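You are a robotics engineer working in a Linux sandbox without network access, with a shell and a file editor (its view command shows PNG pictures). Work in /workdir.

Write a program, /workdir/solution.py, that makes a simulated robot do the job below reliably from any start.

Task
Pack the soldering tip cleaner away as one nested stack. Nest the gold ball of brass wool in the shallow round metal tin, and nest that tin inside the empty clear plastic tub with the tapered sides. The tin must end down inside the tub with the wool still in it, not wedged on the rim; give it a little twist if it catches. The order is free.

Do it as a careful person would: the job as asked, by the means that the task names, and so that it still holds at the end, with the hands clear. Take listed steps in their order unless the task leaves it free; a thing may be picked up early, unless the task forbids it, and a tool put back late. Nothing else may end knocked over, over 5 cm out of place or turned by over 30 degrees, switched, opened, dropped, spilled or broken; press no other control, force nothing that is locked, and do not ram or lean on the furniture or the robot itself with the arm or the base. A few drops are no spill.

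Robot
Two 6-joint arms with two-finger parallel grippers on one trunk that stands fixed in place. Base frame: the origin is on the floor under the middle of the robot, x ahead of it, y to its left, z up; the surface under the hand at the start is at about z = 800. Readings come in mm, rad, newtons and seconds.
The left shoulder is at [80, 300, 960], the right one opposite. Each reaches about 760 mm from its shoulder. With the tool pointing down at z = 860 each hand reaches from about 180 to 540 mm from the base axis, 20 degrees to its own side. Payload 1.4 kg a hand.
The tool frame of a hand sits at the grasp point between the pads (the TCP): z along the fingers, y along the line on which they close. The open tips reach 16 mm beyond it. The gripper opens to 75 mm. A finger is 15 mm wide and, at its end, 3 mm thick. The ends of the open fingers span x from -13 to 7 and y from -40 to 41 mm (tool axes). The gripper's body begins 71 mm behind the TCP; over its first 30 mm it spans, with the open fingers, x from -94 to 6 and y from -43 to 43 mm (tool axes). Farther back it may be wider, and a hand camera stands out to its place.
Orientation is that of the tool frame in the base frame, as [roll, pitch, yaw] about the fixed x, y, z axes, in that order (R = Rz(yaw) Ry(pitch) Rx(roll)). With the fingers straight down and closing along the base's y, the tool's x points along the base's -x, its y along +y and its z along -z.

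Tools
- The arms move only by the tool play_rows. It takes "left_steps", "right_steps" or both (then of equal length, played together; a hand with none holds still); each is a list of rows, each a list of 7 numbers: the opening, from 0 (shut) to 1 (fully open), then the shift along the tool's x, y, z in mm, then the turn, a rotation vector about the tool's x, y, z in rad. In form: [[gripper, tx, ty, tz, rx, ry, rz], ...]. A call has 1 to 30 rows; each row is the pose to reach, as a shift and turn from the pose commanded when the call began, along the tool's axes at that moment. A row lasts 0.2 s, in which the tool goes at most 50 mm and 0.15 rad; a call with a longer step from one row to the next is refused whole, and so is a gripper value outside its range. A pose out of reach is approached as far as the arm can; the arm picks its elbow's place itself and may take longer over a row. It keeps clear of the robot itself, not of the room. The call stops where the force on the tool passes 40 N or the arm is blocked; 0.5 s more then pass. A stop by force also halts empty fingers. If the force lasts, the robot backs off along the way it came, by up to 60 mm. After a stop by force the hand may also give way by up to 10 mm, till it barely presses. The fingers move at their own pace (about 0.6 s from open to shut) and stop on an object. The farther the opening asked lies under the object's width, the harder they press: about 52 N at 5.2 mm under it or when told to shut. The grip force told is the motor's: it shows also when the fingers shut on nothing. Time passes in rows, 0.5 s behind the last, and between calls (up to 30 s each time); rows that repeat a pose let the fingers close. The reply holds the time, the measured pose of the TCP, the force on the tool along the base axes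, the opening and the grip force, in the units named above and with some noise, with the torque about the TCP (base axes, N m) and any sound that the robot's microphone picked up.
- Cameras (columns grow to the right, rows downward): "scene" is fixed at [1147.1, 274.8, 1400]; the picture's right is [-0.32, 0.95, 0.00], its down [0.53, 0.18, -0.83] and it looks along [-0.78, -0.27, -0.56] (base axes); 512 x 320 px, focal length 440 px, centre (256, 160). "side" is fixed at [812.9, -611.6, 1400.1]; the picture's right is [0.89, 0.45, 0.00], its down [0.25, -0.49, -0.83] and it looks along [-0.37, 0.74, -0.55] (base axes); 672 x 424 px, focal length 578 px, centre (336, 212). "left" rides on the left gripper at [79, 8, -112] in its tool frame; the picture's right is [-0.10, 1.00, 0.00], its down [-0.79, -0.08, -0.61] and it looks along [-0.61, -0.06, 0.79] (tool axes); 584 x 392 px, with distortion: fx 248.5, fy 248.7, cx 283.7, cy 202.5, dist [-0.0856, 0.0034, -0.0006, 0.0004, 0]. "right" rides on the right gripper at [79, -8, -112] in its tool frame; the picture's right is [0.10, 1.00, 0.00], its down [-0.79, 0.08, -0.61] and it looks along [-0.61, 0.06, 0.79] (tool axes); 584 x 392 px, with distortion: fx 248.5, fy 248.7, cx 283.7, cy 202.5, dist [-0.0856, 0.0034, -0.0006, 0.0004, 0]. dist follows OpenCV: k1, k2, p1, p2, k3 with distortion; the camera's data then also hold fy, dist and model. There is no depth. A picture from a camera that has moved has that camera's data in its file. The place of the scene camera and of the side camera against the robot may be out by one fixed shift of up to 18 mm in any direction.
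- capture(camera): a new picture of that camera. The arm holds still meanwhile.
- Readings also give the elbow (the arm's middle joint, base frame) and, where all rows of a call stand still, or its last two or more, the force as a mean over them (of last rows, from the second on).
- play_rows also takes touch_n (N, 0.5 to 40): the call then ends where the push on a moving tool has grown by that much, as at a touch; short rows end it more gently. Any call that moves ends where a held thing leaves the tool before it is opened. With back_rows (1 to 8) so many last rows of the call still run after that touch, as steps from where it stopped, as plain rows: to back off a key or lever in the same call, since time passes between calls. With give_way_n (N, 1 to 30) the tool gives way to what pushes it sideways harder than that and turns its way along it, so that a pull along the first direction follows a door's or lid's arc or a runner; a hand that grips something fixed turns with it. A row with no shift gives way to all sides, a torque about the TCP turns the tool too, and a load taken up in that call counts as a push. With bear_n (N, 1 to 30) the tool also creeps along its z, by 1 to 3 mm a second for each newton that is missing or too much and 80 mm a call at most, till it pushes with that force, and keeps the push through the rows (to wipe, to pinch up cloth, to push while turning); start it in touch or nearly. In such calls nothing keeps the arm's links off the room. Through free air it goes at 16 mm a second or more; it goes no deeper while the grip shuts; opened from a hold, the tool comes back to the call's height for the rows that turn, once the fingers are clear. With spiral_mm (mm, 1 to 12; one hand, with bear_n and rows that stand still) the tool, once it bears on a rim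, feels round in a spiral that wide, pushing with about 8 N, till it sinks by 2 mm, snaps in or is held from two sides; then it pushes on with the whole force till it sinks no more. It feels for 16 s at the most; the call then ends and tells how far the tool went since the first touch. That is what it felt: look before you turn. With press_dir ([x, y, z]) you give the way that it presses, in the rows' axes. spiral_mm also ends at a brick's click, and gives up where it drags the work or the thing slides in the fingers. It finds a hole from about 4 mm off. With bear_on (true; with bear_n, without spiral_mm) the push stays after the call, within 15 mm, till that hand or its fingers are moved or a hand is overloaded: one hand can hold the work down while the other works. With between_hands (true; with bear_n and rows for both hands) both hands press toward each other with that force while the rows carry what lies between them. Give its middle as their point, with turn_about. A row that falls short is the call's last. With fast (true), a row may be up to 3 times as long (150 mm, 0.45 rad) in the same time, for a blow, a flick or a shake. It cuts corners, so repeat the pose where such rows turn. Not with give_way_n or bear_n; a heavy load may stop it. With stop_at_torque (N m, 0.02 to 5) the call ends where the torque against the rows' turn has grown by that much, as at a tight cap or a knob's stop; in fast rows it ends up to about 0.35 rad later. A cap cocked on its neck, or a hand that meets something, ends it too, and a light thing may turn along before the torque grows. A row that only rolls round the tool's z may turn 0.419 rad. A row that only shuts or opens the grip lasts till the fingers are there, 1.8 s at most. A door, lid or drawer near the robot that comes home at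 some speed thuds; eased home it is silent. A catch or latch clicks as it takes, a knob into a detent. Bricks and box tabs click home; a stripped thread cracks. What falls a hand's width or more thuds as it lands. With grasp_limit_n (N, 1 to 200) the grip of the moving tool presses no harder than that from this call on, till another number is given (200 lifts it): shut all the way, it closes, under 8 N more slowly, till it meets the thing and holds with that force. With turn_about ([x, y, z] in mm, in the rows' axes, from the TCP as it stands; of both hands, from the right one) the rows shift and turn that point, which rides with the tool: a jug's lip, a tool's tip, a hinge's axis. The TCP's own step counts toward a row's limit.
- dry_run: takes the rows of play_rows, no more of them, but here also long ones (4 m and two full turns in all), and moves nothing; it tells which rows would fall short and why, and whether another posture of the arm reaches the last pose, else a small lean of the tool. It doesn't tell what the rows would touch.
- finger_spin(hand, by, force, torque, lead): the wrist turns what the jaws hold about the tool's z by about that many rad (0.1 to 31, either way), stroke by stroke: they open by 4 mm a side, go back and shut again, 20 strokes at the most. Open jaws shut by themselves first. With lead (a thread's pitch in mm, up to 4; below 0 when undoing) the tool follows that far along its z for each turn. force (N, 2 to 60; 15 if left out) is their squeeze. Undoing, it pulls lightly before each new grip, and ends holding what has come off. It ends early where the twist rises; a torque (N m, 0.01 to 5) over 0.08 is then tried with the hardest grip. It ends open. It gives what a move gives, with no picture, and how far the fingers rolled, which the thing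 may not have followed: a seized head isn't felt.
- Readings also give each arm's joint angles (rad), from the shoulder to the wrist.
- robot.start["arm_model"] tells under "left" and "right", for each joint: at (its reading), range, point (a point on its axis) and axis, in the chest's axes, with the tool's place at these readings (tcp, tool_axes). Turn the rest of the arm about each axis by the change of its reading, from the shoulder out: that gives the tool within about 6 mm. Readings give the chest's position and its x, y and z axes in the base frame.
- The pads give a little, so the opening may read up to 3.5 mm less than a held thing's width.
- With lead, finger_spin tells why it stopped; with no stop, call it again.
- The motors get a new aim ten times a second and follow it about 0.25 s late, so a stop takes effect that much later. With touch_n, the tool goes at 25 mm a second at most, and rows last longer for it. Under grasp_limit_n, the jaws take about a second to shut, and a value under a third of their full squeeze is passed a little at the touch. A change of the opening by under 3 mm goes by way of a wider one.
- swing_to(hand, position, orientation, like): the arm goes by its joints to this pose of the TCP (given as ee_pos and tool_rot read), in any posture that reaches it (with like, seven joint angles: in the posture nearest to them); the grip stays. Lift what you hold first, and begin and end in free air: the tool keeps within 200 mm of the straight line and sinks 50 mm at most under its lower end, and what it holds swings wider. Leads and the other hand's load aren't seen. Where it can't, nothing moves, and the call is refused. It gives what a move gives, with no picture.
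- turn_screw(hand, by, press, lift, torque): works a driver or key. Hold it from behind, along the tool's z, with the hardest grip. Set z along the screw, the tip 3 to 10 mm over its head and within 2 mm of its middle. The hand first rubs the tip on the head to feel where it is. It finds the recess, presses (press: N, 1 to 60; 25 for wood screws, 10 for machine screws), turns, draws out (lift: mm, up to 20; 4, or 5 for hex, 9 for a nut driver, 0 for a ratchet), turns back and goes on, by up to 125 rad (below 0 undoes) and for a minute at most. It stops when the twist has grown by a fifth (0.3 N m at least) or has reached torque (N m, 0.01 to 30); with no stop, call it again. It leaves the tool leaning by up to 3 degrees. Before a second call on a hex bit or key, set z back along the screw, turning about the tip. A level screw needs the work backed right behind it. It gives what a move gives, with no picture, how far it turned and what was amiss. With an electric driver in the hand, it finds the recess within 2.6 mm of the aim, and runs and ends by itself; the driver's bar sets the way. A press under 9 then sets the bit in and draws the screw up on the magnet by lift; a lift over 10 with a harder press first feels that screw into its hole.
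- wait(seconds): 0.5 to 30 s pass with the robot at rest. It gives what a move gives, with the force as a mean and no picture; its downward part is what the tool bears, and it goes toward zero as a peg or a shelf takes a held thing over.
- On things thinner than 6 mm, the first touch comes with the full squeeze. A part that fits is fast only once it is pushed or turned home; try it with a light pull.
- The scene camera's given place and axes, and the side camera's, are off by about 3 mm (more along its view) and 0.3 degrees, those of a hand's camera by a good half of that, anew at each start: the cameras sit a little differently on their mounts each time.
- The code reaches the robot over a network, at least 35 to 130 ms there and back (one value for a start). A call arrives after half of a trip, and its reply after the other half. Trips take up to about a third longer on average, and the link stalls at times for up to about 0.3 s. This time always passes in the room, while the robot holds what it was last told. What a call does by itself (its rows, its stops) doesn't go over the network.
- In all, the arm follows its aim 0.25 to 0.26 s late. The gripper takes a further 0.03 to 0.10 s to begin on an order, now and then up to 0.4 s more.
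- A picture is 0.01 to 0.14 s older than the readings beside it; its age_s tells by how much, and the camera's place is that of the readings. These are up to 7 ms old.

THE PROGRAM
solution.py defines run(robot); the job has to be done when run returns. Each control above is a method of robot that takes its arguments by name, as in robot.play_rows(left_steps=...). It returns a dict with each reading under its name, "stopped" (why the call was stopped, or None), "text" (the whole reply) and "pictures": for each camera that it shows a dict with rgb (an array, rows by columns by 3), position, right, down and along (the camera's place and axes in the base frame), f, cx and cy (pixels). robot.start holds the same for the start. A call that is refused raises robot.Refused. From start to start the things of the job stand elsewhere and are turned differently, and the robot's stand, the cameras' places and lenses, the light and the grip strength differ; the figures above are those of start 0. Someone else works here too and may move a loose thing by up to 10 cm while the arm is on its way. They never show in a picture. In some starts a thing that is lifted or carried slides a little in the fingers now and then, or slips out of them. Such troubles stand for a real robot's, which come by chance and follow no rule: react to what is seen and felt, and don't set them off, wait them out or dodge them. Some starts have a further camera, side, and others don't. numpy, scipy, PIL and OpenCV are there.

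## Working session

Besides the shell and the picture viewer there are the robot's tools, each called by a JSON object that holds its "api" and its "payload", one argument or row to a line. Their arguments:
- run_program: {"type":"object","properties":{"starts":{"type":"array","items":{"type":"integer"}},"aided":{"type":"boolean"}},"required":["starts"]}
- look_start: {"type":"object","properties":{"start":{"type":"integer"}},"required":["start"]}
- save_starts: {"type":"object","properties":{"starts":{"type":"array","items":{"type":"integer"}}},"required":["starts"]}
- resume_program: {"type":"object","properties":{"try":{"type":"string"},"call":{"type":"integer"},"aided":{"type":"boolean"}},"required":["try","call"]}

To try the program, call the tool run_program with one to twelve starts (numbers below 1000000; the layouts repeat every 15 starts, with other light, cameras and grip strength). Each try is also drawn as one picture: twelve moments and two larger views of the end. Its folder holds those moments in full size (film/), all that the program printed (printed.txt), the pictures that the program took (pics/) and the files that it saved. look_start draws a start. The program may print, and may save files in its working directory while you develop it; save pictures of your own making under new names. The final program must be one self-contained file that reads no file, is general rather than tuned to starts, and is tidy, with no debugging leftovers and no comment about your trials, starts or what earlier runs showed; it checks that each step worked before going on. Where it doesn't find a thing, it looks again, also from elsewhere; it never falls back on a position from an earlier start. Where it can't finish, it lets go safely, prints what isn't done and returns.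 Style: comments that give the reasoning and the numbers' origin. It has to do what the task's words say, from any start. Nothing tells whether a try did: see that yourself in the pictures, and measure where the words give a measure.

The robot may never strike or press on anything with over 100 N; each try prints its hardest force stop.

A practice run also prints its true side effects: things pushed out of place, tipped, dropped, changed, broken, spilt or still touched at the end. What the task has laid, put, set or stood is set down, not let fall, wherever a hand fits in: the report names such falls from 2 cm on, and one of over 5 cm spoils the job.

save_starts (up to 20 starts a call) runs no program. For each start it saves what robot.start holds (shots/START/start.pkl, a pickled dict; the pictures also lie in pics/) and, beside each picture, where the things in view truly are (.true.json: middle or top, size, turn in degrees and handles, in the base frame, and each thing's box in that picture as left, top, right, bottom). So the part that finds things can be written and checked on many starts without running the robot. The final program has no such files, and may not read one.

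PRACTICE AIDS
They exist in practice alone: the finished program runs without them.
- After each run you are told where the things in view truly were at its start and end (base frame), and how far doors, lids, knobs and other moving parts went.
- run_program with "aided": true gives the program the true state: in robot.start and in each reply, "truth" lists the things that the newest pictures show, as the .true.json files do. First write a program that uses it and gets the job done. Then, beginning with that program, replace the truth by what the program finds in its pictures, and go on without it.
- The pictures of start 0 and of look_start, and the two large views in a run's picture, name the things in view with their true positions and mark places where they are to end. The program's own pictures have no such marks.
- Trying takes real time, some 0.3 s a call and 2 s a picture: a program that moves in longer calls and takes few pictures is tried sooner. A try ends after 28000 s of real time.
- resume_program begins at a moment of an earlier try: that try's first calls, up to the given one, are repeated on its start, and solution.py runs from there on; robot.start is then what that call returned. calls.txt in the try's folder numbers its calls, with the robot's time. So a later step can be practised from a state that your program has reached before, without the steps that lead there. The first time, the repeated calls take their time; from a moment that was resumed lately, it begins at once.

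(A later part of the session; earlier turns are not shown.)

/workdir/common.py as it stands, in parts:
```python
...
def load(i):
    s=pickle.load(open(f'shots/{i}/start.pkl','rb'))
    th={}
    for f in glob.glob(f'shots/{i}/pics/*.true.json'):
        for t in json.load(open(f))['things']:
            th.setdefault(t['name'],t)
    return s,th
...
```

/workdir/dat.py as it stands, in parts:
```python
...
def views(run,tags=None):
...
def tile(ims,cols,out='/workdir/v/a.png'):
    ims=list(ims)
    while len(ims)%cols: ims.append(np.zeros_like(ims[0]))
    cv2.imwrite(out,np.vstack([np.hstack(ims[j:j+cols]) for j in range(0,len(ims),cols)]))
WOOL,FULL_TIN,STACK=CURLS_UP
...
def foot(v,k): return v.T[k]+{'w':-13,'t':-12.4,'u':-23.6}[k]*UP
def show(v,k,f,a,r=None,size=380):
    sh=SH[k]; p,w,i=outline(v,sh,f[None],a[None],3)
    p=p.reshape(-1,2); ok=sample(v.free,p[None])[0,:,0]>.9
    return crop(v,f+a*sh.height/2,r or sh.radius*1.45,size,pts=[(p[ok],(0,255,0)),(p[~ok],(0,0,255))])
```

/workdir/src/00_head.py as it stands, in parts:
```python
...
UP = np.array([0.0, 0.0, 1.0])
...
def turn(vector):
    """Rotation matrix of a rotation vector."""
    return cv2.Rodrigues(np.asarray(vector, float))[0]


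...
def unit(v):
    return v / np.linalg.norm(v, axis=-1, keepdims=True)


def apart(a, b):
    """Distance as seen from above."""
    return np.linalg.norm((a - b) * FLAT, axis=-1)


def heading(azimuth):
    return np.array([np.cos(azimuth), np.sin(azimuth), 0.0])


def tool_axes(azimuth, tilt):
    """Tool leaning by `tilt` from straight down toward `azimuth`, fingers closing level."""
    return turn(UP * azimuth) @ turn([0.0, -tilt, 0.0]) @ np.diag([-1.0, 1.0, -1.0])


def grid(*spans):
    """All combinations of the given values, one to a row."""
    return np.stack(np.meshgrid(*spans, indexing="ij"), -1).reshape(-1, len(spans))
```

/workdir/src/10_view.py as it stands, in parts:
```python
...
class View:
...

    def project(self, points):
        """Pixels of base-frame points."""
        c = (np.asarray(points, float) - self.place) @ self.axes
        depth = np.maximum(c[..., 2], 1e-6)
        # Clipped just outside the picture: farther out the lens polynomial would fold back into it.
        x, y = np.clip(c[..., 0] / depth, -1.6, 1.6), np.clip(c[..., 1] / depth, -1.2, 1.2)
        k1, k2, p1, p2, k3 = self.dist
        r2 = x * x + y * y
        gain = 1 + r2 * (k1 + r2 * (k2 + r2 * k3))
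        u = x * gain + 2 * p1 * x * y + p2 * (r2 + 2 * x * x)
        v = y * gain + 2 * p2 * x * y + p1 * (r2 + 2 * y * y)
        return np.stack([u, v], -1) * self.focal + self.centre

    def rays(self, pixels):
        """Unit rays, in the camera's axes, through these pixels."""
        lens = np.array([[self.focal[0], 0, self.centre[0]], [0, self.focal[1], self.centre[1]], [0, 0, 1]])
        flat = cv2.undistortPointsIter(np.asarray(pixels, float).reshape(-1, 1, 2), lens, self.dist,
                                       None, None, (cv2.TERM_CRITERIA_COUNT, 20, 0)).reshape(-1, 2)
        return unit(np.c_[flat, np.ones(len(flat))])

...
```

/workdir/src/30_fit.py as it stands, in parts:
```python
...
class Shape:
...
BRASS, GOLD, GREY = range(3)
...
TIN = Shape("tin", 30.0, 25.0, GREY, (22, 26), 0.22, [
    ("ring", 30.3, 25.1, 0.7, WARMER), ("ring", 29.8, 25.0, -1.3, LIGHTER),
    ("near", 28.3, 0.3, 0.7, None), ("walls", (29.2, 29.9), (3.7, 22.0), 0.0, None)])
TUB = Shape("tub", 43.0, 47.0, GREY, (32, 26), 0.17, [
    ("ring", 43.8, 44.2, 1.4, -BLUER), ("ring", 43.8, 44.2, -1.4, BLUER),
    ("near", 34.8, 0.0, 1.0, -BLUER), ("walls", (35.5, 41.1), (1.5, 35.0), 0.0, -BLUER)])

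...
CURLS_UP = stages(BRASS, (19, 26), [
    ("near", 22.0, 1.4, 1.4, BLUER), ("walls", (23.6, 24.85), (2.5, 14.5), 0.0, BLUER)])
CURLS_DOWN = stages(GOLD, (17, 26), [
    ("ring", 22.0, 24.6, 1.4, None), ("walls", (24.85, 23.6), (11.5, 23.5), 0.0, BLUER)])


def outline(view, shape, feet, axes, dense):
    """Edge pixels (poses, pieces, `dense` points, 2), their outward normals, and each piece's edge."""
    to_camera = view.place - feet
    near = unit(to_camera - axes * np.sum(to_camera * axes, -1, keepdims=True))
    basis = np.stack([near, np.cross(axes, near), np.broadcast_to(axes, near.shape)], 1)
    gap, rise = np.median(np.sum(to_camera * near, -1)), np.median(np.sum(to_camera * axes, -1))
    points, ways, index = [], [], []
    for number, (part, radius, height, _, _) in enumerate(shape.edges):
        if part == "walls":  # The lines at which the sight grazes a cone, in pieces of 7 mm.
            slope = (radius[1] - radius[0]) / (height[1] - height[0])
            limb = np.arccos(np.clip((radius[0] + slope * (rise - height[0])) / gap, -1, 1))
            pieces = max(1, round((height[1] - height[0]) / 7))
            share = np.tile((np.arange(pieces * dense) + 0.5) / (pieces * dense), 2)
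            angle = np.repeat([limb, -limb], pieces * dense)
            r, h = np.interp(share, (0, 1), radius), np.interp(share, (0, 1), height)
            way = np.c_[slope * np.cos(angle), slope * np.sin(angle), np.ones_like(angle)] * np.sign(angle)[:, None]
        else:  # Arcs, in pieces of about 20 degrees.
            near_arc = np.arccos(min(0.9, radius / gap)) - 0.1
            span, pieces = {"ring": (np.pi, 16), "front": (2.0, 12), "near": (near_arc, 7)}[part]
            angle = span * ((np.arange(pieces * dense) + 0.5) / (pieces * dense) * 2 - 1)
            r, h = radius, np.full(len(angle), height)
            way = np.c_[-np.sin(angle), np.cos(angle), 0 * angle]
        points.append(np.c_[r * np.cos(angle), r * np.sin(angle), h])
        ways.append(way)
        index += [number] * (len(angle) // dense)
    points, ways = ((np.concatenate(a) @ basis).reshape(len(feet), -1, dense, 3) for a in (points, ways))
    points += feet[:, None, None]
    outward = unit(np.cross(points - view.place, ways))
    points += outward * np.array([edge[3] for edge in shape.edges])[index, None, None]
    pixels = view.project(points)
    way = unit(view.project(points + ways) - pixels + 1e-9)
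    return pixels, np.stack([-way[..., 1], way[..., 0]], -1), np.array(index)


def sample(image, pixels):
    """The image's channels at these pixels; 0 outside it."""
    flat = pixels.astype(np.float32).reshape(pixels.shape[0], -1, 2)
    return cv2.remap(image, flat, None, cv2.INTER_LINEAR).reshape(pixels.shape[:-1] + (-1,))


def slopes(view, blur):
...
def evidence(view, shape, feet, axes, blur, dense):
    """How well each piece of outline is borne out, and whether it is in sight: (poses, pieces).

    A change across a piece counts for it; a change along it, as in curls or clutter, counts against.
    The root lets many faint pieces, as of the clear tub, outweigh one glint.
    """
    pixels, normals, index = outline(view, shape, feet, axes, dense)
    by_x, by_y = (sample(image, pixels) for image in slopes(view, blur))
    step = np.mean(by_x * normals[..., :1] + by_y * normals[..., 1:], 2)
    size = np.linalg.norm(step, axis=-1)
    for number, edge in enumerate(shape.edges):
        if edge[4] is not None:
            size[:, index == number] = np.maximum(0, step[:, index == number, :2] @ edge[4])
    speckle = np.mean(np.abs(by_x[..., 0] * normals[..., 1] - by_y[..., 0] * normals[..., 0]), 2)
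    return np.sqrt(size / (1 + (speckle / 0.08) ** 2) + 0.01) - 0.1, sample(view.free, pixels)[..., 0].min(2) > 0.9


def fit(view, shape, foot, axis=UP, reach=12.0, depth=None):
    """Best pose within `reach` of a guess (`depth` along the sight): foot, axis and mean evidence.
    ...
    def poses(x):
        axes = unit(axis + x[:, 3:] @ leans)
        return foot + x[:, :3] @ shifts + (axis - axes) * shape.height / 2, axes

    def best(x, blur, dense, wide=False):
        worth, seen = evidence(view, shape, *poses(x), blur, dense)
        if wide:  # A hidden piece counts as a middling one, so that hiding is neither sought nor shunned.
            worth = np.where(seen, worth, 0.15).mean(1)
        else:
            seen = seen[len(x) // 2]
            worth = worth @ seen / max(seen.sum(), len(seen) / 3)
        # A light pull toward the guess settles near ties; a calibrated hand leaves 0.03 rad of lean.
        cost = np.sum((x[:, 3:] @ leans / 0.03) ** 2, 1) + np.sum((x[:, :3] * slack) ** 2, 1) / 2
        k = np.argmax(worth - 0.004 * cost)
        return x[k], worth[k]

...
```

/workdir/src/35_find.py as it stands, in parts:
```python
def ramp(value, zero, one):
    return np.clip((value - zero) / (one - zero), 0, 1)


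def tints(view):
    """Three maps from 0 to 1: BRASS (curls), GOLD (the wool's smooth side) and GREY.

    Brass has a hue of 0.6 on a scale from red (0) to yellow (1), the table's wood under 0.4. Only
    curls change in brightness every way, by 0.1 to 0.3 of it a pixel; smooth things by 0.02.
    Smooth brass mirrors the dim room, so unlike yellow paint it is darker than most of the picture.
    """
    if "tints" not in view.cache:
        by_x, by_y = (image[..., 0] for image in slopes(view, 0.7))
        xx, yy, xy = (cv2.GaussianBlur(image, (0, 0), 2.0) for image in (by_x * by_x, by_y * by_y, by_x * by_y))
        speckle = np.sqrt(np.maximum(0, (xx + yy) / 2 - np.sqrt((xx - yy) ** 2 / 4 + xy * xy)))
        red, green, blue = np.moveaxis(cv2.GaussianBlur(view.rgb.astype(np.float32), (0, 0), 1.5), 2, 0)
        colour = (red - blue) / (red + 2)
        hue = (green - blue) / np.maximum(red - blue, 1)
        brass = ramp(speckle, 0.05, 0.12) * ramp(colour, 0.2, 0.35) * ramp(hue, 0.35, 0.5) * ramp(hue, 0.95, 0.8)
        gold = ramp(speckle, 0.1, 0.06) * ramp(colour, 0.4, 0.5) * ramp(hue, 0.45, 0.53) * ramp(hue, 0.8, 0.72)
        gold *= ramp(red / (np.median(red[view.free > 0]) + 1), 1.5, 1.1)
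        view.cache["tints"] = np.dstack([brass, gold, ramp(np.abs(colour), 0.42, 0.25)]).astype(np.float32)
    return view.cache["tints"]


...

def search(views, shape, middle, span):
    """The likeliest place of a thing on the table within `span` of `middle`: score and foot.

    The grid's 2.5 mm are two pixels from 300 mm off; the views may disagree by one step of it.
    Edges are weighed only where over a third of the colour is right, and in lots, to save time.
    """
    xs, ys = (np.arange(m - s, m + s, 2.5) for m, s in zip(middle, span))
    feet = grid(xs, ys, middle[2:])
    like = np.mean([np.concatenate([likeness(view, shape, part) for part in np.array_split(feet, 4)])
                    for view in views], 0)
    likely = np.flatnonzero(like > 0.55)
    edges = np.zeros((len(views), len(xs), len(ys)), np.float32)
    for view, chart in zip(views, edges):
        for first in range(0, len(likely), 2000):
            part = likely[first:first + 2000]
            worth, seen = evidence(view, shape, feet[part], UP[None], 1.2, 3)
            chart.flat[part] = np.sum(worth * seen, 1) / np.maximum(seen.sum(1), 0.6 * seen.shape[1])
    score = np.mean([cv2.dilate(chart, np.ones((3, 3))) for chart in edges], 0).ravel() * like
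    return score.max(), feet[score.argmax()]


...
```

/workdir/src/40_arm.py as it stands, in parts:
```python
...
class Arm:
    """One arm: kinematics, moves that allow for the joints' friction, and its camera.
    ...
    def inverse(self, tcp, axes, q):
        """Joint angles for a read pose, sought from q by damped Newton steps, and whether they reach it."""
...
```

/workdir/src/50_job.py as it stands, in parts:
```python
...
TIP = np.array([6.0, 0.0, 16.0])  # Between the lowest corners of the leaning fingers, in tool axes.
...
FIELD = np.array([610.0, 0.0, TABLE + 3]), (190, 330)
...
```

View /workdir/v/a.png

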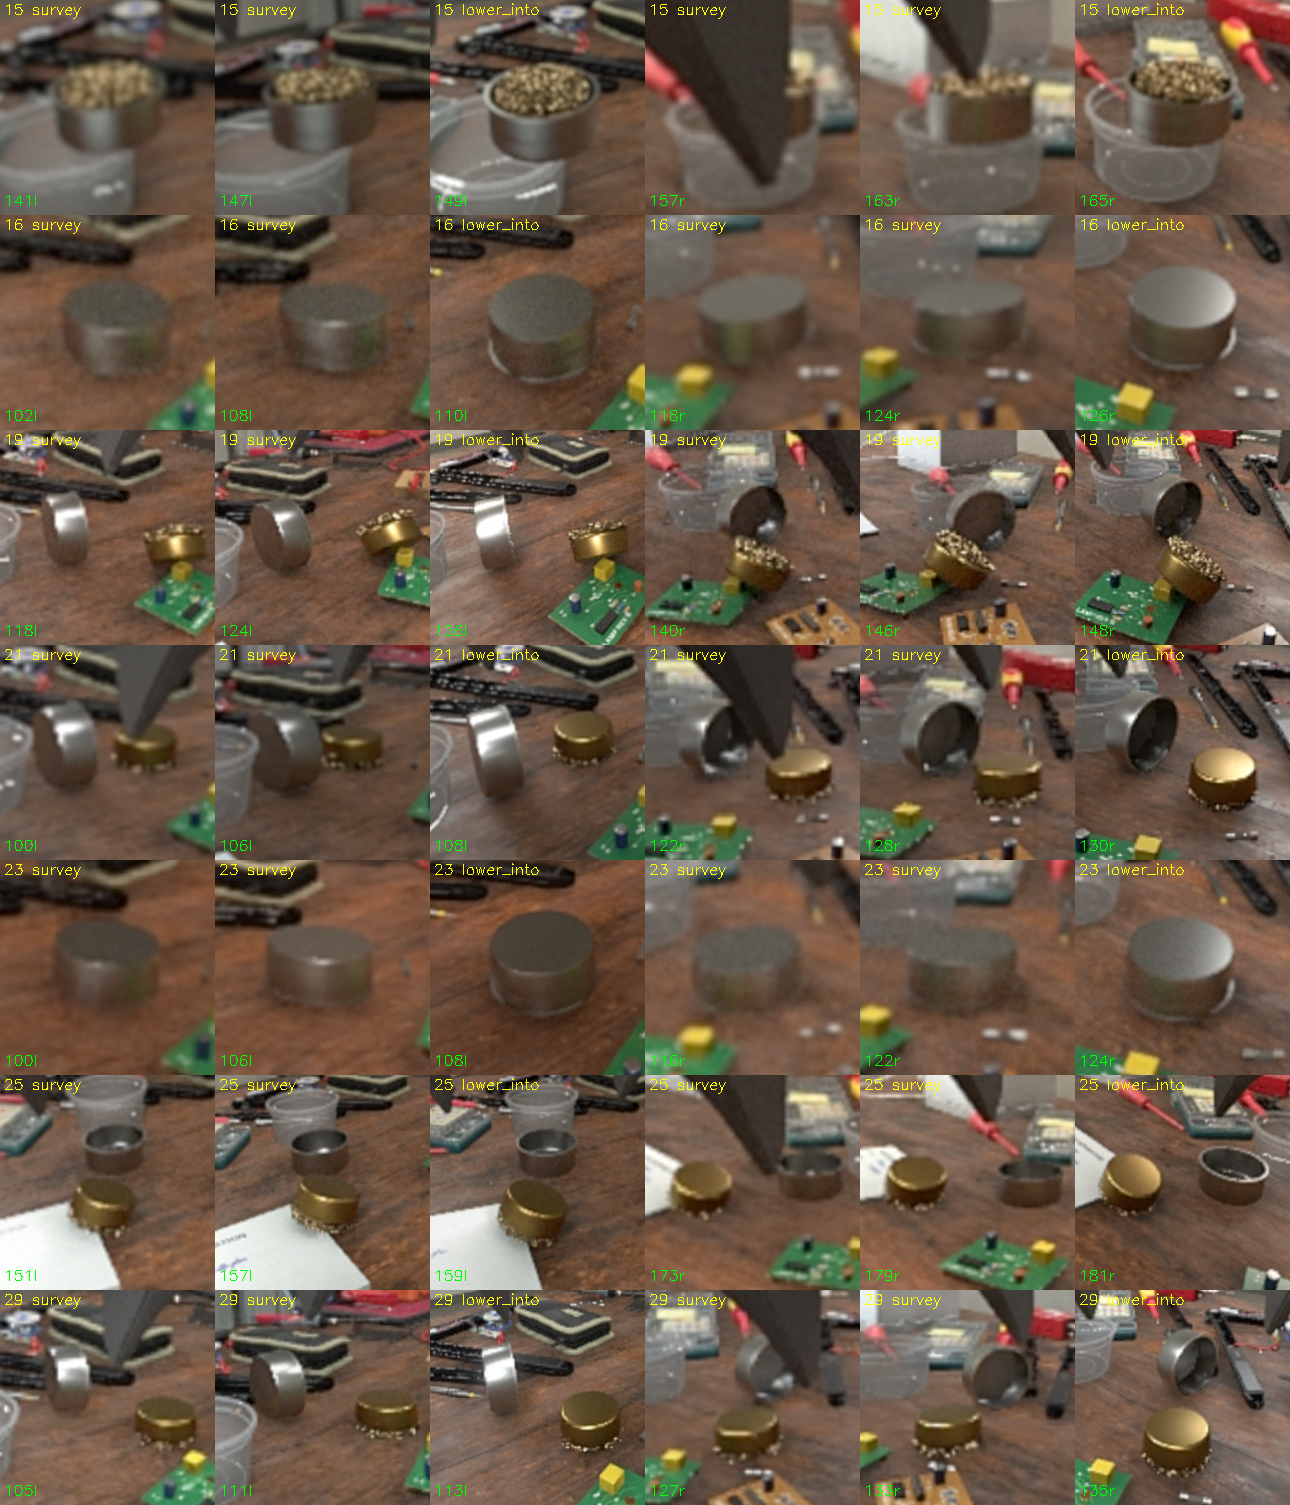

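```bash
cd /workdir && cat > t29.py <<'E'
from dat import *
st=pickle.load(open('shots/0/start.pkl','rb'))
class Rb: start=st
a=Arm(Rb,'left'); print(np.round(a.limits,2).tolist(),a.home); print(a.points,a.hinges)
# which leans are reachable at which radius
for roll in (0,np.pi/2,np.pi):
  print('roll',roll)
  for skew in (0,0.8,1.5):
    for rad in (300,350,400,450,500,550):
        ok=[]
        for t in range(-50,71,5):
            ax=tool_axes(-0.5+skew,np.radians(t))@turn([0,0,roll*0.999]); tip=a.base+heading(-0.5)*rad+UP*840
            q0=a.home.copy(); q0[5]+=roll
            q,r=a.inverse(tip-ax@TIP,ax,q0)
            if not r: q0[5]-=2*roll; q,r=a.inverse(tip-ax@TIP,ax,q0)
            if r and q[2]>0.7: ok.append(t)
        print(f'{skew}/{rad}:',(min(ok),max(ok)) if ok else None,end='  ')
    print()
im=cv2.imread('start0/pics/000_side.png'); print(im.shape)
L=sorted(glob.glob('runs/027_start52/film/*'))
a=cv2.imread(L[2]); b=cv2.imread(L[4]); print(a.shape,L[2])
s=st['pictures']['side']['rgb'][:,:,::-1]
cv2.imwrite('v/a.png',np.hstack([cv2.resize(s,None,fx=1,fy=1),cv2.resize(b,(672,424))]))
E
python3 t29.py
```

```text
[[-2.58, 3.02], [-1.54, 2.06], [0.3, 3.05], [-1.54, 1.54], [0.03, 3.11], [-2.06, 2.06]] [ 0.   0.5  1.6  1.   1.6 -0. ]
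[[  60.   300.   919.1]
 [  80.   299.9  960. ]
 [ 198.8  299.3 1195.8]
 [ 441.   298.2 1125.4]
 [ 480.7  298.  1051.5]
 [ 441.3  298.4 1016.1]] [[ 0.  0. -1.]
 [ 0.  1.  0.]
 [ 0.  1.  0.]
 [ 0.  1.  0.]
 [ 1. -0.  0.]
 [-0. -0.  1.]]
roll 0
0/300: (-30, 60)  0/350: (-20, 70)  0/400: (-10, 70)  0/450: (0, 70)  0/500: (15, 70)  0/550: (25, 70)  
0.8/300: (-40, 70)  0.8/350: (-30, 70)  0.8/400: (-20, 70)  0.8/450: (-5, 70)  0.8/500: (15, 70)  0.8/550: (30, 70)  
1.5/300: (-50, 50)  1.5/350: (-50, 55)  1.5/400: (-50, 60)  1.5/450: (-45, 60)  1.5/500: (5, 40)  1.5/550: None  
roll 1.5707963267948966
0/300: (-30, 50)  0/350: (-25, 65)  0/400: (-15, 70)  0/450: (-10, 70)  0/500: (0, 70)  0/550: (15, 70)  
0.8/300: (-35, 70)  0.8/350: (-30, 70)  0.8/400: (-20, 70)  0.8/450: (-5, 70)  0.8/500: (15, 70)  0.8/550: (30, 70)  
1.5/300: (-50, 70)  1.5/350: (-50, 65)  1.5/400: (-45, 60)  1.5/450: (-10, 35)  1.5/500: None  1.5/550: None  
roll 3.141592653589793
0/300: None  0/350: None  0/400: None  0/450: None  0/500: None  0/550: None  
0.8/300: (20, 70)  0.8/350: (25, 60)  0.8/400: None  0.8/450: None  0.8/500: None  0.8/550: None  
1.5/300: (-40, 70)  1.5/350: (-45, 70)  1.5/400: (-50, 65)  1.5/450: (-45, 60)  1.5/500: (-15, 25)  1.5/550: None  
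(424, 672, 3)
(400, 640, 3) runs/027_start52/film/02_77s.png
```

View /workdir/v/a.png

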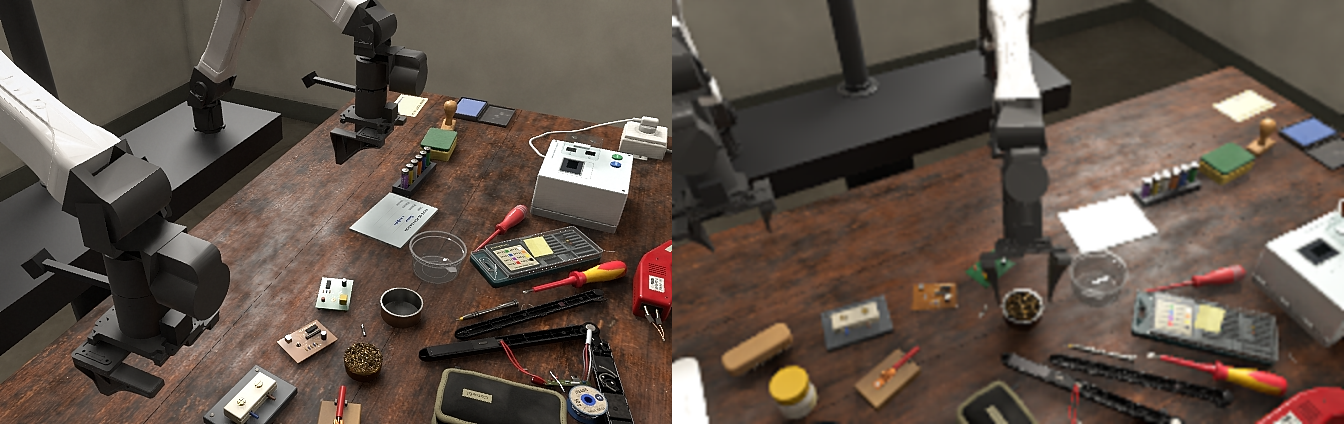

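```bash
cd /workdir && nproc && cat > mkset.py <<'E'
# gathers surveys (4 views) of all logged runs into a dataset
from dat import *
out=[]
for run in sys.argv[2:]:
    try: V=views(run)
    except Exception as e: print(run,e); continue
    L=pickle.load(open(run+'/log.pkl','rb'))
    S=[v for v in V if v.tag=='survey']; seen=set()
    for k in range(0,len(S)-3,4):
        G=S[k:k+4]
        if len({v.side for v in G})>1 or len(G[-1].T)<3: continue
        T=G[-1].T; key=(G[0].side,)+tuple(np.round(np.r_[T['w'],T['t'],T['u']]/4))
        if key in seen: continue
        seen.add(key); out.append(dict(run=run[5:],i=G[0].i,side=G[0].side,views=G,T=T,tilt=G[-1].tilt,truth=L[G[-1].i]['truth']))
pickle.dump(out,open(sys.argv[1],'wb')); print(len(out))
for d in out:
    if max(d['tilt'].values())>10 or d['T']['t'][2]>820: print(d['run'],d['i'],d['side'],{k:(d['T'][k].round().tolist(),d['tilt'][k]) for k in 'wt'})
print(out[0]['truth']['brass wool'])
E
python3 mkset.py set1.pkl runs/026_start5 runs/027_* runs/028_* runs/023_* runs/022_*
```

```text
2
105
026_start5 3 right {'w': ([512.0, 47.0, 813.0], 180), 't': ([573.0, 131.0, 812.0], 0)}
026_start5 13 left {'w': ([512.0, 47.0, 813.0], 180), 't': ([573.0, 131.0, 812.0], 0)}
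026_start5 30 left {'w': ([471.0, -14.0, 813.0], 180), 't': ([573.0, 131.0, 812.0], 0)}
026_start5 40 right {'w': ([471.0, -14.0, 813.0], 180), 't': ([573.0, 131.0, 812.0], 0)}
026_start5 136 left {'w': ([487.0, 80.0, 813.0], 180), 't': ([573.0, 130.0, 812.0], 0)}
027_start47 40 right {'w': ([614.0, -143.0, 813.0], 180), 't': ([630.0, -50.0, 812.0], 0)}
027_start47 51 left {'w': ([614.0, -143.0, 813.0], 180), 't': ([630.0, -50.0, 812.0], 0)}
027_start52 99 left {'w': ([635.0, 143.0, 864.0], 0), 't': ([635.0, 142.0, 860.0], 0)}
027_start52 109 right {'w': ([635.0, 143.0, 864.0], 0), 't': ([635.0, 142.0, 860.0], 0)}
028_start15 141 left {'w': ([630.0, 97.0, 864.0], 0), 't': ([629.0, 97.0, 860.0], 0)}
028_start15 157 right {'w': ([630.0, 97.0, 864.0], 0), 't': ([629.0, 97.0, 860.0], 0)}
028_start16 102 left {'w': ([608.0, 47.0, 813.0], 180), 't': ([608.0, 48.0, 817.0], 180)}
028_start16 118 right {'w': ([608.0, 47.0, 813.0], 180), 't': ([608.0, 48.0, 817.0], 180)}
028_start19 118 left {'w': ([564.0, 19.0, 825.0], 40), 't': ([627.0, 91.0, 830.0], 90)}
028_start19 140 right {'w': ([564.0, 19.0, 825.0], 40), 't': ([627.0, 91.0, 830.0], 90)}
028_start21 100 left {'w': ([682.0, -24.0, 813.0], 180), 't': ([682.0, 52.0, 830.0], 90)}
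028_start21 122 right {'w': ([682.0, -24.0, 813.0], 180), 't': ([682.0, 52.0, 830.0], 90)}
028_start23 100 left {'w': ([613.0, 3.0, 813.0], 180), 't': ([613.0, 3.0, 817.0], 180)}
028_start23 116 right {'w': ([613.0, 3.0, 813.0], 180), 't': ([613.0, 3.0, 817.0], 180)}
028_start24 100 left {'w': ([633.0, 146.0, 864.0], 0), 't': ([633.0, 146.0, 860.0], 0)}
028_start24 116 right {'w': ([633.0, 146.0, 864.0], 0), 't': ([633.0, 146.0, 860.0], 0)}
028_start25 151 left {'w': ([590.0, 140.0, 816.0], 160), 't': ([676.0, 91.0, 812.0], 0)}
028_start25 173 right {'w': ([590.0, 140.0, 816.0], 160), 't': ([676.0, 91.0, 812.0], 0)}
028_start29 105 left {'w': ([602.0, 8.0, 813.0], 180), 't': ([686.0, 54.0, 830.0], 90)}
028_start29 127 right {'w': ([602.0, 8.0, 813.0], 180), 't': ([686.0, 54.0, 830.0], 90)}
023_start12 93 left {'w': ([625.0, 0.0, 829.0], 28), 't': ([625.0, 0.0, 812.0], 0)}
{'name': 'brass wool', 'centre': [512.0, 47.0, 813.0], 'size': [52.0, 52.0, 26.0], 'yaw': -87.0, 'tilt': 180, 'foot_top_z': [800.0, 826.0]}
```

```bash
cd /workdir && cp -r src src_old4 && python3 - <<'E'
import re
p='src/30_fit.py'; s=open(p).read()
a=s.index('def outline('); b=s.index('def sample(')
new='''def outline(view, shape, feet, axes, dense):
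    """Edge pixels (poses, pieces, `dense` points, 2), their normals, each piece's length in sight, and its edge."""
    feet, axes = (np.broadcast_to(a, feet.shape).astype(np.float32) for a in (feet, axes))
    to_camera = view.place.astype(np.float32) - feet
    rise = np.sum(to_camera * axes, -1, keepdims=True)
    near = unit(to_camera - axes * rise)
    gap = np.sum(to_camera * near, -1, keepdims=True)
    points, ways, lengths, index = [], [], [], []
    for number, (part, radius, height, _, _) in enumerate(shape.edges):
        if part == "walls":  # The lines at which the sight grazes a cone, in pieces of 7 mm.
            slope = (radius[1] - radius[0]) / (height[1] - height[0])
            limb = np.arccos(np.clip((radius[0] + slope * (rise - height[0])) / gap, -0.99, 0.99))
            pieces = 2 * max(1, round((height[1] - height[0]) / 7))
            share = np.linspace(0, 2, 2 * pieces * dense + 1, dtype=np.float32)[1::2]
            sense, share = np.sign(1 - share), share % 1
            angle = limb * sense
            r, h = (ends[0] + share * (ends[1] - ends[0]) for ends in (radius, height))
            way = slope * np.cos(angle) * sense, slope * np.sin(angle) * sense, sense + 0 * angle
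            length = np.ones_like(gap)
        else:  # Of an end that faces away only the near arc shows, and nothing of its inside.
            whole, pieces = {"rim": (np.pi, 16), "front": (2.0, 12), "base": (np.pi, 8)}[part]
            facing = rise < height if part == "base" else rise > height
            span = np.where(facing, np.float32(whole), np.arccos(np.minimum(0.9, radius / gap)) - 0.1)
            angle = span * np.linspace(-1, 1, 2 * pieces * dense + 1, dtype=np.float32)[1::2]
            r, h = radius, height
            way = -np.sin(angle), np.cos(angle), 0 * angle
            length = span / pieces * 5.5 * (facing | (shape.edges[number][3] > 0))
        points.append(np.stack([r * np.cos(angle), r * np.sin(angle), h + 0 * angle], -1))
        ways.append(np.stack(way, -1))
        lengths.append(np.repeat(length, pieces, 1))
        index += [number] * pieces
    basis = np.stack([near, np.cross(axes, near), axes], 1)
    points, ways = ((np.concatenate(a, 1) @ basis).reshape(len(feet), -1, dense, 3) for a in (points, ways))
    points -= to_camera[:, None, None]
    points += unit(np.cross(points, ways)) * np.float32([edge[3] for edge in shape.edges])[index, None, None]
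    pixels = view.project(points + view.place)
    way = unit(view.project(points + ways + view.place) - pixels + 1e-9)
    return pixels, np.stack([-way[..., 1], way[..., 0]], -1), np.concatenate(lengths, 1), np.array(index)


'''
s=s[:a]+new+s[b:]
s=s.replace('("ring", 30.3','("rim", 30.3').replace('("ring", 29.8','("rim", 29.8').replace('("near", 28.3','("base", 28.3').replace('("ring", 43.8','("rim", 43.8').replace('("near", 34.8','("base", 34.8').replace('("near", 22.0','("base", 22.0').replace('("ring", 22.0','("rim", 22.0')
s=s.replace('pixels, normals, index = outline','pixels, normals, lengths, index = outline')
s=s.replace('''    return np.sqrt(size / (1 + (speckle / 0.08) ** 2) + 0.01) - 0.1, sample(view.free, pixels)[..., 0].min(2) > 0.9''','''    worth = np.sqrt(size / (1 + (speckle / 0.08) ** 2) + 0.01) - 0.1
    return worth, lengths / lengths.sum(1, keepdims=True), sample(view.free, pixels)[..., 0].min(2) > 0.9''')
s=s.replace('''        worth, seen = evidence(view, shape, *poses(x), blur, dense)''','''        worth, shares, seen = evidence(view, shape, *poses(x), blur, dense)''')
s=s.replace('''worth = np.where(seen, worth, 0.15).mean(1)''','''worth = np.sum(np.where(seen, worth, 0.15) * shares, 1)''')
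s=s.replace('''            seen = seen[len(x) // 2]
            worth = worth @ seen / max(seen.sum(), len(seen) / 3)''','''            shares = (shares * seen)[len(x) // 2]
            worth = worth @ shares / max(shares.sum(), 1 / 3)''')
open(p,'w').write(s)
p='src/35_find.py'; s=open(p).read()
s=s.replace('''            worth, seen = evidence(view, shape, feet[part], UP[None], 1.2, 3)
            chart.flat[part] = np.sum(worth * seen, 1) / np.maximum(seen.sum(1), 0.6 * seen.shape[1])''','''            chart.flat[part] = outline_score(view, shape, feet[part], UP, 1.2, 3)''')
s=s.replace('''def search(''','''def outline_score(view, shape, feet, axes, blur, dense):
    """Mean evidence of the outline in sight; with under 60% of it in sight, the score falls off."""
    worth, shares, seen = evidence(view, shape, feet, axes, blur, dense)
    return np.sum(worth * shares * seen, 1) / np.maximum(np.sum(shares * seen, 1), 0.6)


def search(''')
open(p,'w').write(s)
E
sed -i 's/p,w,i=outline/p,w,l,i=outline/' dat.py
cat > t30.py <<'E'
from dat import *
D=pickle.load(open('set1.pkl','rb'))
odd=lambda d:max(d['tilt'].values())>10 or d['T']['t'][2]>820
sel=[d for d in D if odd(d)][5:] if sys.argv[1]=='odd' else [d for d in D if not odd(d)][::4]
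for d in sel:
    t0=time.time(); o=[]
    for nm,sh,k in (('tin',TIN,'t'),('tub',TUB,'u'),('wool',WOOL,'w'),('full',FULL_TIN,'t'),('stack',STACK,'u')):
        s,f=search(d['views'],sh,*FIELD); o.append('%s %.2f@%d'%(nm,s,apart(f,d['T'][k])))
    print(d['run'][4:],d['side'][0],d['tilt']['w'],d['tilt']['t'],*o,'%.0fs'%(time.time()-t0),flush=True)
    for v in d['views']: v.cache={}
E
python3 t30.py odd > o1.txt & python3 t30.py n > o2.txt; wait; cat o1.txt; echo; cat o2.txt
```

```text
start47 r 180 0 tin 0.32@9 tub 0.18@8 wool 0.02@166 full 0.03@267 stack 0.04@143 11s
start47 l 180 0 tin 0.28@5 tub 0.21@5 wool 0.12@117 full 0.09@135 stack 0.06@390 12s
start52 l 0 0 tin 0.16@273 tub 0.17@4 wool 0.10@86 full 0.08@118 stack 0.07@494 13s
start52 r 0 0 tin 0.15@247 tub 0.14@5 wool 0.11@158 full 0.09@155 stack 0.06@122 12s
start15 l 0 0 tin 0.15@287 tub 0.14@3 wool 0.09@95 full 0.08@103 stack 0.06@97 11s
start15 r 0 0 tin 0.12@253 tub 0.13@6 wool 0.08@157 full 0.07@174 stack 0.07@144 9s
start16 l 180 180 tin 0.18@3 tub 0.21@7 wool 0.10@111 full 0.07@117 stack 0.07@487 9s
start16 r 180 180 tin 0.14@8 tub 0.14@4 wool 0.06@149 full 0.06@147 stack 0.03@289 12s
start19 l 40 90 tin 0.14@418 tub 0.21@11 wool 0.15@14 full 0.09@105 stack 0.06@501 11s
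start19 r 40 90 tin 0.15@203 tub 0.12@1 wool 0.18@8 full 0.09@87 stack 0.04@170 13s
start21 l 180 90 tin 0.13@104 tub 0.17@10 wool 0.12@4 full 0.09@55 stack 0.06@129 12s
start21 r 180 90 tin 0.15@211 tub 0.14@11 wool 0.14@20 full 0.07@100 stack 0.03@181 17s
start23 l 180 180 tin 0.16@4 tub 0.22@5 wool 0.16@207 full 0.14@228 stack 0.07@282 10s
start23 r 180 180 tin 0.17@0 tub 0.15@7 wool 0.05@156 full 0.05@150 stack 0.03@273 12s
start24 l 0 0 tin 0.14@448 tub 0.19@3 wool 0.10@88 full 0.08@100 stack 0.08@494 12s
start24 r 0 0 tin 0.14@253 tub 0.13@13 wool 0.10@152 full 0.08@194 stack 0.06@119 11s
start25 l 160 0 tin 0.27@12 tub 0.16@31 wool 0.08@227 full 0.08@208 stack 0.07@384 10s
start25 r 160 0 tin 0.21@9 tub 0.16@8 wool 0.05@360 full 0.07@277 stack 0.06@125 11s
start29 l 180 90 tin 0.15@362 tub 0.25@6 wool 0.09@38 full 0.09@116 stack 0.08@491 15s
start29 r 180 90 tin 0.15@152 tub 0.16@12 wool 0.09@23 full 0.07@127 stack 0.04@235 17s
start12 l 28 0 tin 0.16@198 tub 0.21@12 wool 0.14@13 full 0.21@7 stack 0.05@392 10s

start5 l 0 0 tin 0.37@7 tub 0.13@8 wool 0.08@218 full 0.09@168 stack 0.07@483 12s
start46 r 0 0 tin 0.29@2 tub 0.13@7 wool 0.32@3 full 0.11@103 stack 0.04@251 10s
start48 l 0 0 tin 0.26@10 tub 0.08@120 wool 0.33@5 full 0.12@130 stack 0.04@268 16s
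start50 l 0 0 tin 0.32@2 tub 0.21@6 wool 0.27@3 full 0.11@168 stack 0.07@504 10s
start52 r 0 0 tin 0.30@8 tub 0.15@8 wool 0.32@6 full 0.10@138 stack 0.07@276 12s
start15 l 0 0 tin 0.15@214 tub 0.21@0 wool 0.19@5 full 0.16@1 stack 0.05@113 10s
start19 l 0 0 tin 0.28@10 tub 0.19@7 wool 0.31@14 full 0.10@131 stack 0.07@228 11s
start23 l 0 0 tin 0.13@327 tub 0.22@5 wool 0.19@7 full 0.21@4 stack 0.07@274 8s
start25 l 0 0 tin 0.13@414 tub 0.20@8 wool 0.18@6 full 0.18@6 stack 0.05@368 9s
start26 l 0 0 tin 0.17@236 tub 0.18@13 wool 0.21@6 full 0.19@7 stack 0.07@453 12s
start10 r 0 0 tin 0.26@6 tub 0.14@5 wool 0.24@9 full 0.10@113 stack 0.04@163 13s
start12 r 0 0 tin 0.29@11 tub 0.16@11 wool 0.31@6 full 0.10@143 stack 0.04@266 11s
start13 l 0 0 tin 0.14@327 tub 0.21@10 wool 0.23@10 full 0.18@9 stack 0.06@450 12s
start2 r 0 0 tin 0.31@7 tub 0.18@10 wool 0.36@5 full 0.11@154 stack 0.08@268 14s
start3 l 0 0 tin 0.26@3 tub 0.09@39 wool 0.25@3 full 0.09@130 stack 0.03@265 17s
start3 r 0 0 tin 0.14@166 tub 0.21@4 wool 0.20@12 full 0.22@7 stack 0.07@466 11s
start7 l 0 0 tin 0.28@7 tub 0.24@2 wool 0.30@14 full 0.10@118 stack 0.06@468 11s
start9 l 0 0 tin 0.29@5 tub 0.20@3 wool 0.30@5 full 0.11@126 stack 0.06@489 10s
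start1 l 0 0 tin 0.15@196 tub 0.22@9 wool 0.19@14 full 0.20@9 stack 0.07@487 10s
start5 r 0 0 tin 0.24@12 tub 0.13@13 wool 0.32@5 full 0.11@208 stack 0.06@115 12s
```

```bash
cd /workdir && python3 - <<'E'
p='src/30_fit.py'; s=open(p).read()
a=s.index('def outline('); b=s.index('def sample(')
new='''def outline(view, shape, feet, axes, dense):
    """The edges in the picture, cut into pieces of about 10 mm with `dense` points each.

    Gives pixels and outward normals (poses, pieces, dense, 2), each piece's share of the whole
    length (poses, pieces), and the edge to which each piece belongs.
    """
    axes, to_camera = np.broadcast_to(axes, feet.shape), view.place - feet
    rise = np.sum(to_camera * axes, 1, keepdims=True)
    near = unit(to_camera - axes * rise)
    gap = np.sum(to_camera * near, 1, keepdims=True)
    basis = np.float32(np.stack([near, np.cross(axes, near), axes, -to_camera], 1) @ view.axes)
    curves, lengths, index = [], [], []
    for number, (part, radius, height, bulge, _) in enumerate(shape.edges):
        if part == "walls":  # The two lines at which the sight grazes a cone, one run up and one down.
            slope = (radius[1] - radius[0]) / (height[1] - height[0])
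            limb = np.arccos(np.clip((radius[0] + slope * (rise - height[0])) / gap, -0.99, 0.99))
            pieces = 2 * round((height[1] - height[0]) / 7)
            share = np.arange(pieces)[:, None] * dense + np.arange(dense + 1)
            share = 1 - np.abs(share / (pieces * dense / 2) - 1)
            angle = limb[..., None] * np.repeat([1, -1], pieces // 2)[:, None]
            radius, height = np.interp(share, (0, 1), radius), np.interp(share, (0, 1), height)
            length = np.ones_like(gap)
        else:  # Of an end that faces away only the near arc shows, and nothing of its inside.
            whole, pieces = {"rim": (np.pi, 16), "front": (2.0, 12), "base": (np.pi, 8)}[part]
            facing = (rise < height) == (part == "base")
            span = np.where(facing, whole, np.arccos(np.minimum(0.9, radius / gap)) - 0.1)
            share = (np.arange(pieces)[:, None] + np.linspace(0, 1, dense + 1)) * 2 / pieces - 1
            angle = (span * np.sign(rise - height))[..., None] * share
            length = span / pieces * 5.5 * (facing | (bulge > 0))
        curve = np.ones((len(feet), pieces, dense + 1, 4), np.float32)
        angle = np.float32(angle)
        curve[..., 0], curve[..., 1], curve[..., 2] = radius * np.cos(angle), radius * np.sin(angle), height
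        curves.append(curve.reshape(len(feet), -1, 4))
        lengths.append(np.repeat(length, pieces, 1))
        index += [number] * pieces
    points = (np.concatenate(curves, 1) @ basis).reshape(len(feet), -1, dense + 1, 3)
    posts = view.pixels(points)
    way = np.diff(posts, axis=2)
    normals = way[..., ::-1] * np.float32([-1, 1]) / (np.hypot(way[..., :1], way[..., 1:]) + 1e-9)
    bulges = np.float32([edge[3] * view.focal[0] for edge in shape.edges])[index, None, None] / points[:, :, 1:, 2:]
    lengths = np.concatenate(lengths, 1)
    return posts[:, :, 1:] - way / 2 + normals * bulges, normals, lengths / lengths.sum(1)[:, None], np.array(index)


'''
s=s[:a]+new+s[b:]
s=s.replace('pixels, normals, lengths, index = outline','pixels, normals, shares, index = outline').replace('worth, lengths / lengths.sum(1, keepdims=True), sample','worth, shares, sample')
open(p,'w').write(s)
p='src/10_view.py'; s=open(p).read()
a=s.index('    def project('); b=s.index('    def rays(')
s=s[:a]+'''    def project(self, points):
        """Pixels of base-frame points."""
        return self.pixels(np.float32(points - self.place) @ np.float32(self.axes))

    def pixels(self, points):
        """Pixels of points in the camera's axes."""
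        depth = np.maximum(points[..., 2], 1e-6)
        # Clipped just outside the picture: farther out the lens polynomial would fold back into it.
        x, y = np.clip(points[..., 0] / depth, -1.6, 1.6), np.clip(points[..., 1] / depth, -1.2, 1.2)
        k1, k2, p1, p2, k3, fx, fy, cx, cy = np.float32([*self.dist, *self.focal, *self.centre])
        r2 = x * x + y * y
        gain = 1 + r2 * (k1 + r2 * (k2 + r2 * k3)) + 2 * (p1 * y + p2 * x)
        return np.stack([(x * gain + p2 * r2) * fx + cx, (y * gain + p1 * r2) * fy + cy], -1)

'''+s[b:]
open(p,'w').write(s)
E
cat > t31.py <<'E'
# old against new fit on logged views
from dat import *
O={}; exec(''.join(open(f).read() for f in sorted(glob.glob('/workdir/src_old4/[0-9]*.py'))),O)
import copy
res=[]
for run in ('runs/027_start45','runs/027_start46','runs/027_start48','runs/027_start51'):
  V=views(run,('locate','pick'))
  for v in V:
    ov=copy.copy(v); ov.__class__=O['View']; ov.cache={}
    for k,sh,osh in (('w',WOOL,O['CURLS_UP'][0]),('t',TIN,O['TIN']),('u',TUB,O['TUB'])):
        if apart(v.T['w'],v.T['t'])<30 and k!='u' or apart(v.T['t'],v.T['u'])<30: continue
        g=foot(v,k)+[2,0,3]
        if np.linalg.norm(g-v.place)>330 or (g-v.place)@v.axes[:,2]<0.8*np.linalg.norm(g-v.place): continue
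        t0=time.time(); a=fit(v,sh,g); t1=time.time(); b=O['fit'](ov,osh,g); t2=time.time()
        res.append((k,np.linalg.norm(a[0]-b[0]),a[2],b[2],t1-t0,t2-t1))
for k in 'wtu':
    r=np.array([x[1:] for x in res if x[0]==k]); print(k,len(r),np.round(np.sort(r[:,0]),1).tolist(),['%.3f'%x for x in r.mean(0)])
E
python3 t31.py
```

```text
w 25 [0.0, 0.2, 0.2, 0.2, 0.2, 0.3, 0.3, 0.3, 0.4, 0.4, 0.4, 0.4, 0.5, 0.5, 0.5, 0.6, 0.6, 0.7, 1.0, 1.1, 1.3, 1.4, 3.1, 5.6, 8.1] ['1.126', '0.359', '0.358', '0.081', '0.124']
t 23 [0.0, 0.1, 0.1, 0.1, 0.2, 0.2, 0.3, 0.3, 0.3, 0.3, 0.4, 0.5, 0.5, 0.5, 0.6, 0.6, 0.6, 0.7, 0.7, 0.8, 0.8, 1.1, 1.5] ['0.483', '0.307', '0.310', '0.137', '0.275']
u 5 [0.0, 0.3, 0.3, 0.3, 0.3] ['0.238', '0.279', '0.279', '0.154', '0.291']
```

```bash
cd /workdir && python3 - <<'E'
p='src/35_find.py'; s=open(p).read()
s=s.replace("        gold *= ramp(red / (np.median(red[view.free > 0]) + 1), 1.5, 1.1)\n","")
open(p,'w').write(s)
E
cat > stray.py <<'E'
from dat import *
# skin rings: radius, height, facing (1 top, 0 outward, -1 bottom), tints
WSKIN=[(8,26,1,[BRASS]),(18,26,1,[BRASS]),(22,22,0,[BRASS]),(24.5,8,0,[GOLD]),(8,0,-1,[GOLD]),(17,0,-1,[GOLD])]
TSKIN=[(10,25,1,[BRASS,GREY]),(21,25,1,[BRASS,GREY]),(29.5,12,0,[GREY]),(10,0,-1,[GREY]),(22,0,-1,[GREY])]
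def skin_like(view,skin,feet,axes):
    to=view.place-feet; rise=np.sum(to*axes,1,keepdims=True); near=unit(to-axes*rise); sight=unit(to)
    basis=np.stack([near,np.cross(axes,near),axes],1)
    up=np.sum(sight*axes,1); tot=0; wt=0
    for r,h,f,tn in skin:
        a=np.linspace(-1,1,5)*(2.5 if f else 0.9)
        P=feet[:,None]+np.c_[r*np.cos(a),r*np.sin(a),h+0*a]@basis
        px=view.project(P); seen=sample(view.free,px)[...,0]; val=sample(tints(view),px)[...,tn].max(-1)
        w=np.maximum(0,up*f) if f else np.sqrt(1-up*up)
        tot=tot+w*np.sum(val*seen,1); wt=wt+w*np.maximum(seen.sum(1),2)
    return 0.3+0.7*tot/wt
def score(views,shape,skin,mid,axes,blur,dense):
    out=[]
    for i in range(0,len(mid),3000):
        a=axes[i:i+3000]; f=mid[i:i+3000]-a*shape.height/2
        out.append(np.mean([outline_score(v,shape,f,a,blur,dense) for v in views],0)*np.mean([skin_like(v,skin,f,a) for v in views],0))
    return np.concatenate(out)
def ways():
    return np.array([heading(a)*np.sin(t)+UP*np.cos(t) for t,n in zip(np.radians([0,22,45,90,135,158,180]),(1,7,13,24,13,7,1)) for a in np.arange(n)*2*np.pi/n])
def stray(views,shape,skin,middle,span,extra=(),keep=0.1,log=None):
    rng=np.random.default_rng(0)
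    feet=grid(*(np.arange(m-s,m+s,5.0) for m,s in zip(middle,span)),middle[2:])
    tn=sorted({t for s in skin for t in s[3]})
    A=ways(); M=[];X=[]
    ball=np.r_[np.eye(3),-np.eye(3),[[0,0,0]]]*12
    pre={}
    for a in A:
        h=round(shape.radius*np.hypot(*a[:2])+shape.height/2*abs(a[2]))
        if h not in pre:
            mid=feet+UP*h
            c=np.mean([sample(tints(v),v.project(mid[:,None]+ball))[...,tn].max(-1).mean(1) for v in views],0)
            pre[h]=mid[c>keep]
        M.append(pre[h]); X.append(np.tile(a,(len(pre[h]),1)))
    for c in extra:
        m=c+grid(*[np.arange(-50,51,5.)]*2,[shape.height/2]); M.append(m); X.append(np.tile(UP,(len(m),1)))
    mid,axes=np.concatenate(M),np.concatenate(X); n0=len(mid)
    s=score(views,shape,skin,mid,axes,2.2,2)
    k=np.argsort(-s)[:300]; mid,axes=mid[k],axes[k]
    for sig,blur,n in ((3,1.7,150),(2,1.7,80),(1.5,1.2,40),(1,1.2,20),(0.7,1.2,10),(0.5,1.2,5)):
        J=rng.normal(size=(len(mid),40,6))*sig; J[:,0]=0
        m=(mid[:,None]+J[...,:3]*[1,1,0.6]); a=unit(axes[:,None]+J[...,3:]/30)
        s=score(views,shape,skin,m.reshape(-1,3),a.reshape(-1,3),blur,3).reshape(len(mid),-1)
        j=s.argmax(1); i=np.argsort(-s.max(1))[:n]; mid,axes,s=m[i,j[i]],a[i,j[i]],s[i,j[i]]
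    return s[0],mid[0],axes[0],n0
if __name__=='__main__':
    D=pickle.load(open('set1.pkl','rb'))
    odd=lambda d:max(d['tilt'].values())>10 or d['T']['t'][2]>820
    k=sys.argv[1]; ims=[]
    for d in [d for d in D if odd(d)][5:]:
        t0=time.time(); sh,sk=(WOOL,WSKIN) if k=='w' else (TIN,TSKIN)
        if k=='w' and apart(d['T']['w'],d['T']['t'])<5 and d['tilt']['w']==d['tilt']['t']: continue
        ex=[foot(d['views'][0],'u')+UP*50] if k=='t' else []
        s,m,a,n=stray(d['views'],sh,sk,*FIELD,extra=ex,keep=0.5 if k=='t' else 0.45)
        print(d['run'][4:],d['side'][0],'tilt',d['tilt'][k],'-> %.2f'%s,(m-d['T'][k]).round(),'tilt %.0f az %.0f'%(np.degrees(np.arccos(a[2])),np.degrees(np.arctan2(a[1],a[0]))),n,'%.0fs'%(time.time()-t0),flush=True)
        for v in d['views']: v.cache={}
E
python3 stray.py w > o1.txt & timeout 550 python3 stray.py t > o2.txt; wait; cat o1.txt; echo; cat o2.txt
```

```text
start47 r tilt 180 -> 0.11 [14. -2.  6.] tilt 4 az 127 5552 1s
start47 l tilt 180 -> 0.16 [154.  12.  12.] tilt 151 az 99 21380 2s
start19 l tilt 40 -> 0.16 [-3. -6.  5.] tilt 29 az -10 12374 1s
start19 r tilt 40 -> 0.15 [-1. -5.  5.] tilt 47 az -142 22724 2s
start21 l tilt 180 -> 0.16 [-4.  7. 11.] tilt 62 az 131 19026 2s
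start21 r tilt 180 -> 0.17 [ 6. -1.  2.] tilt 3 az -21 7168 1s
start25 l tilt 160 -> 0.15 [ 9. -5.  5.] tilt 157 az 94 19922 2s
start25 r tilt 160 -> 0.15 [ -4. -19.   4.] tilt 85 az -120 11778 2s
start29 l tilt 180 -> 0.17 [ 2. -4. -0.] tilt 173 az 128 25006 2s
start29 r tilt 180 -> 0.12 [12.  1.  0.] tilt 16 az 84 15964 2s
start12 l tilt 28 -> 0.18 [-5. -3.  1.] tilt 13 az -43 17554 2s

start47 r tilt 0 -> 0.30 [ 117. -130.   11.] tilt 163 az -173 185099 21s
start47 l tilt 0 -> 0.29 [ 75. 222.  19.] tilt 29 az -21 188795 18s
start52 l tilt 0 -> 0.27 [138.  83. -39.] tilt 157 az 139 225234 26s
start52 r tilt 0 -> 0.29 [ 142. -214.  -32.] tilt 24 az 4 182259 18s
start15 l tilt 0 -> 0.28 [ 163. -170.  -35.] tilt 158 az 97 239848 27s
start15 r tilt 0 -> 0.27 [ 160. -223.  -30.] tilt 23 az 7 163530 16s
start16 l tilt 180 -> 0.26 [103. 217.   5.] tilt 152 az 144 191037 22s
start16 r tilt 180 -> 0.28 [ 171. -118.    8.] tilt 25 az 4 273718 31s
start19 l tilt 90 -> 0.28 [ 165. -129.   -8.] tilt 158 az 98 243983 25s
start19 r tilt 90 -> 0.30 [ 110. -176.  -11.] tilt 156 az -177 308364 27s
start21 l tilt 90 -> 0.28 [-104. -289.  -17.] tilt 166 az -160 280853 23s
start21 r tilt 90 -> 0.30 [-148. -293.    2.] tilt 142 az 174 366800 33s
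start23 l tilt 180 -> 0.30 [ 99. 211.  11.] tilt 31 az -26 128119 14s
start23 r tilt 180 -> 0.29 [ 150. -129.   10.] tilt 25 az 5 205757 19s
start24 l tilt 0 -> 0.33 [ 121. -463.  -37.] tilt 157 az -173 245296 23s
start24 r tilt 0 -> 0.29 [  87. -243.  -36.] tilt 159 az -178 211140 25s
start25 l tilt 0 -> 0.30 [118. 122.   9.] tilt 155 az 143 172914 26s
start25 r tilt 0 -> 0.30 [-109. -328.   17.] tilt 145 az 173 159460 16s
start29 l tilt 90 -> 0.35 [  66. -381.   -9.] tilt 156 az -173 304042 38s
start29 r tilt 90 -> 0.34 [  77. -392.   -9.] tilt 161 az -176 363829 45s
start12 l tilt 0 -> 0.28 [-111. -241.    1.] tilt 160 az -133 192821 26s
```

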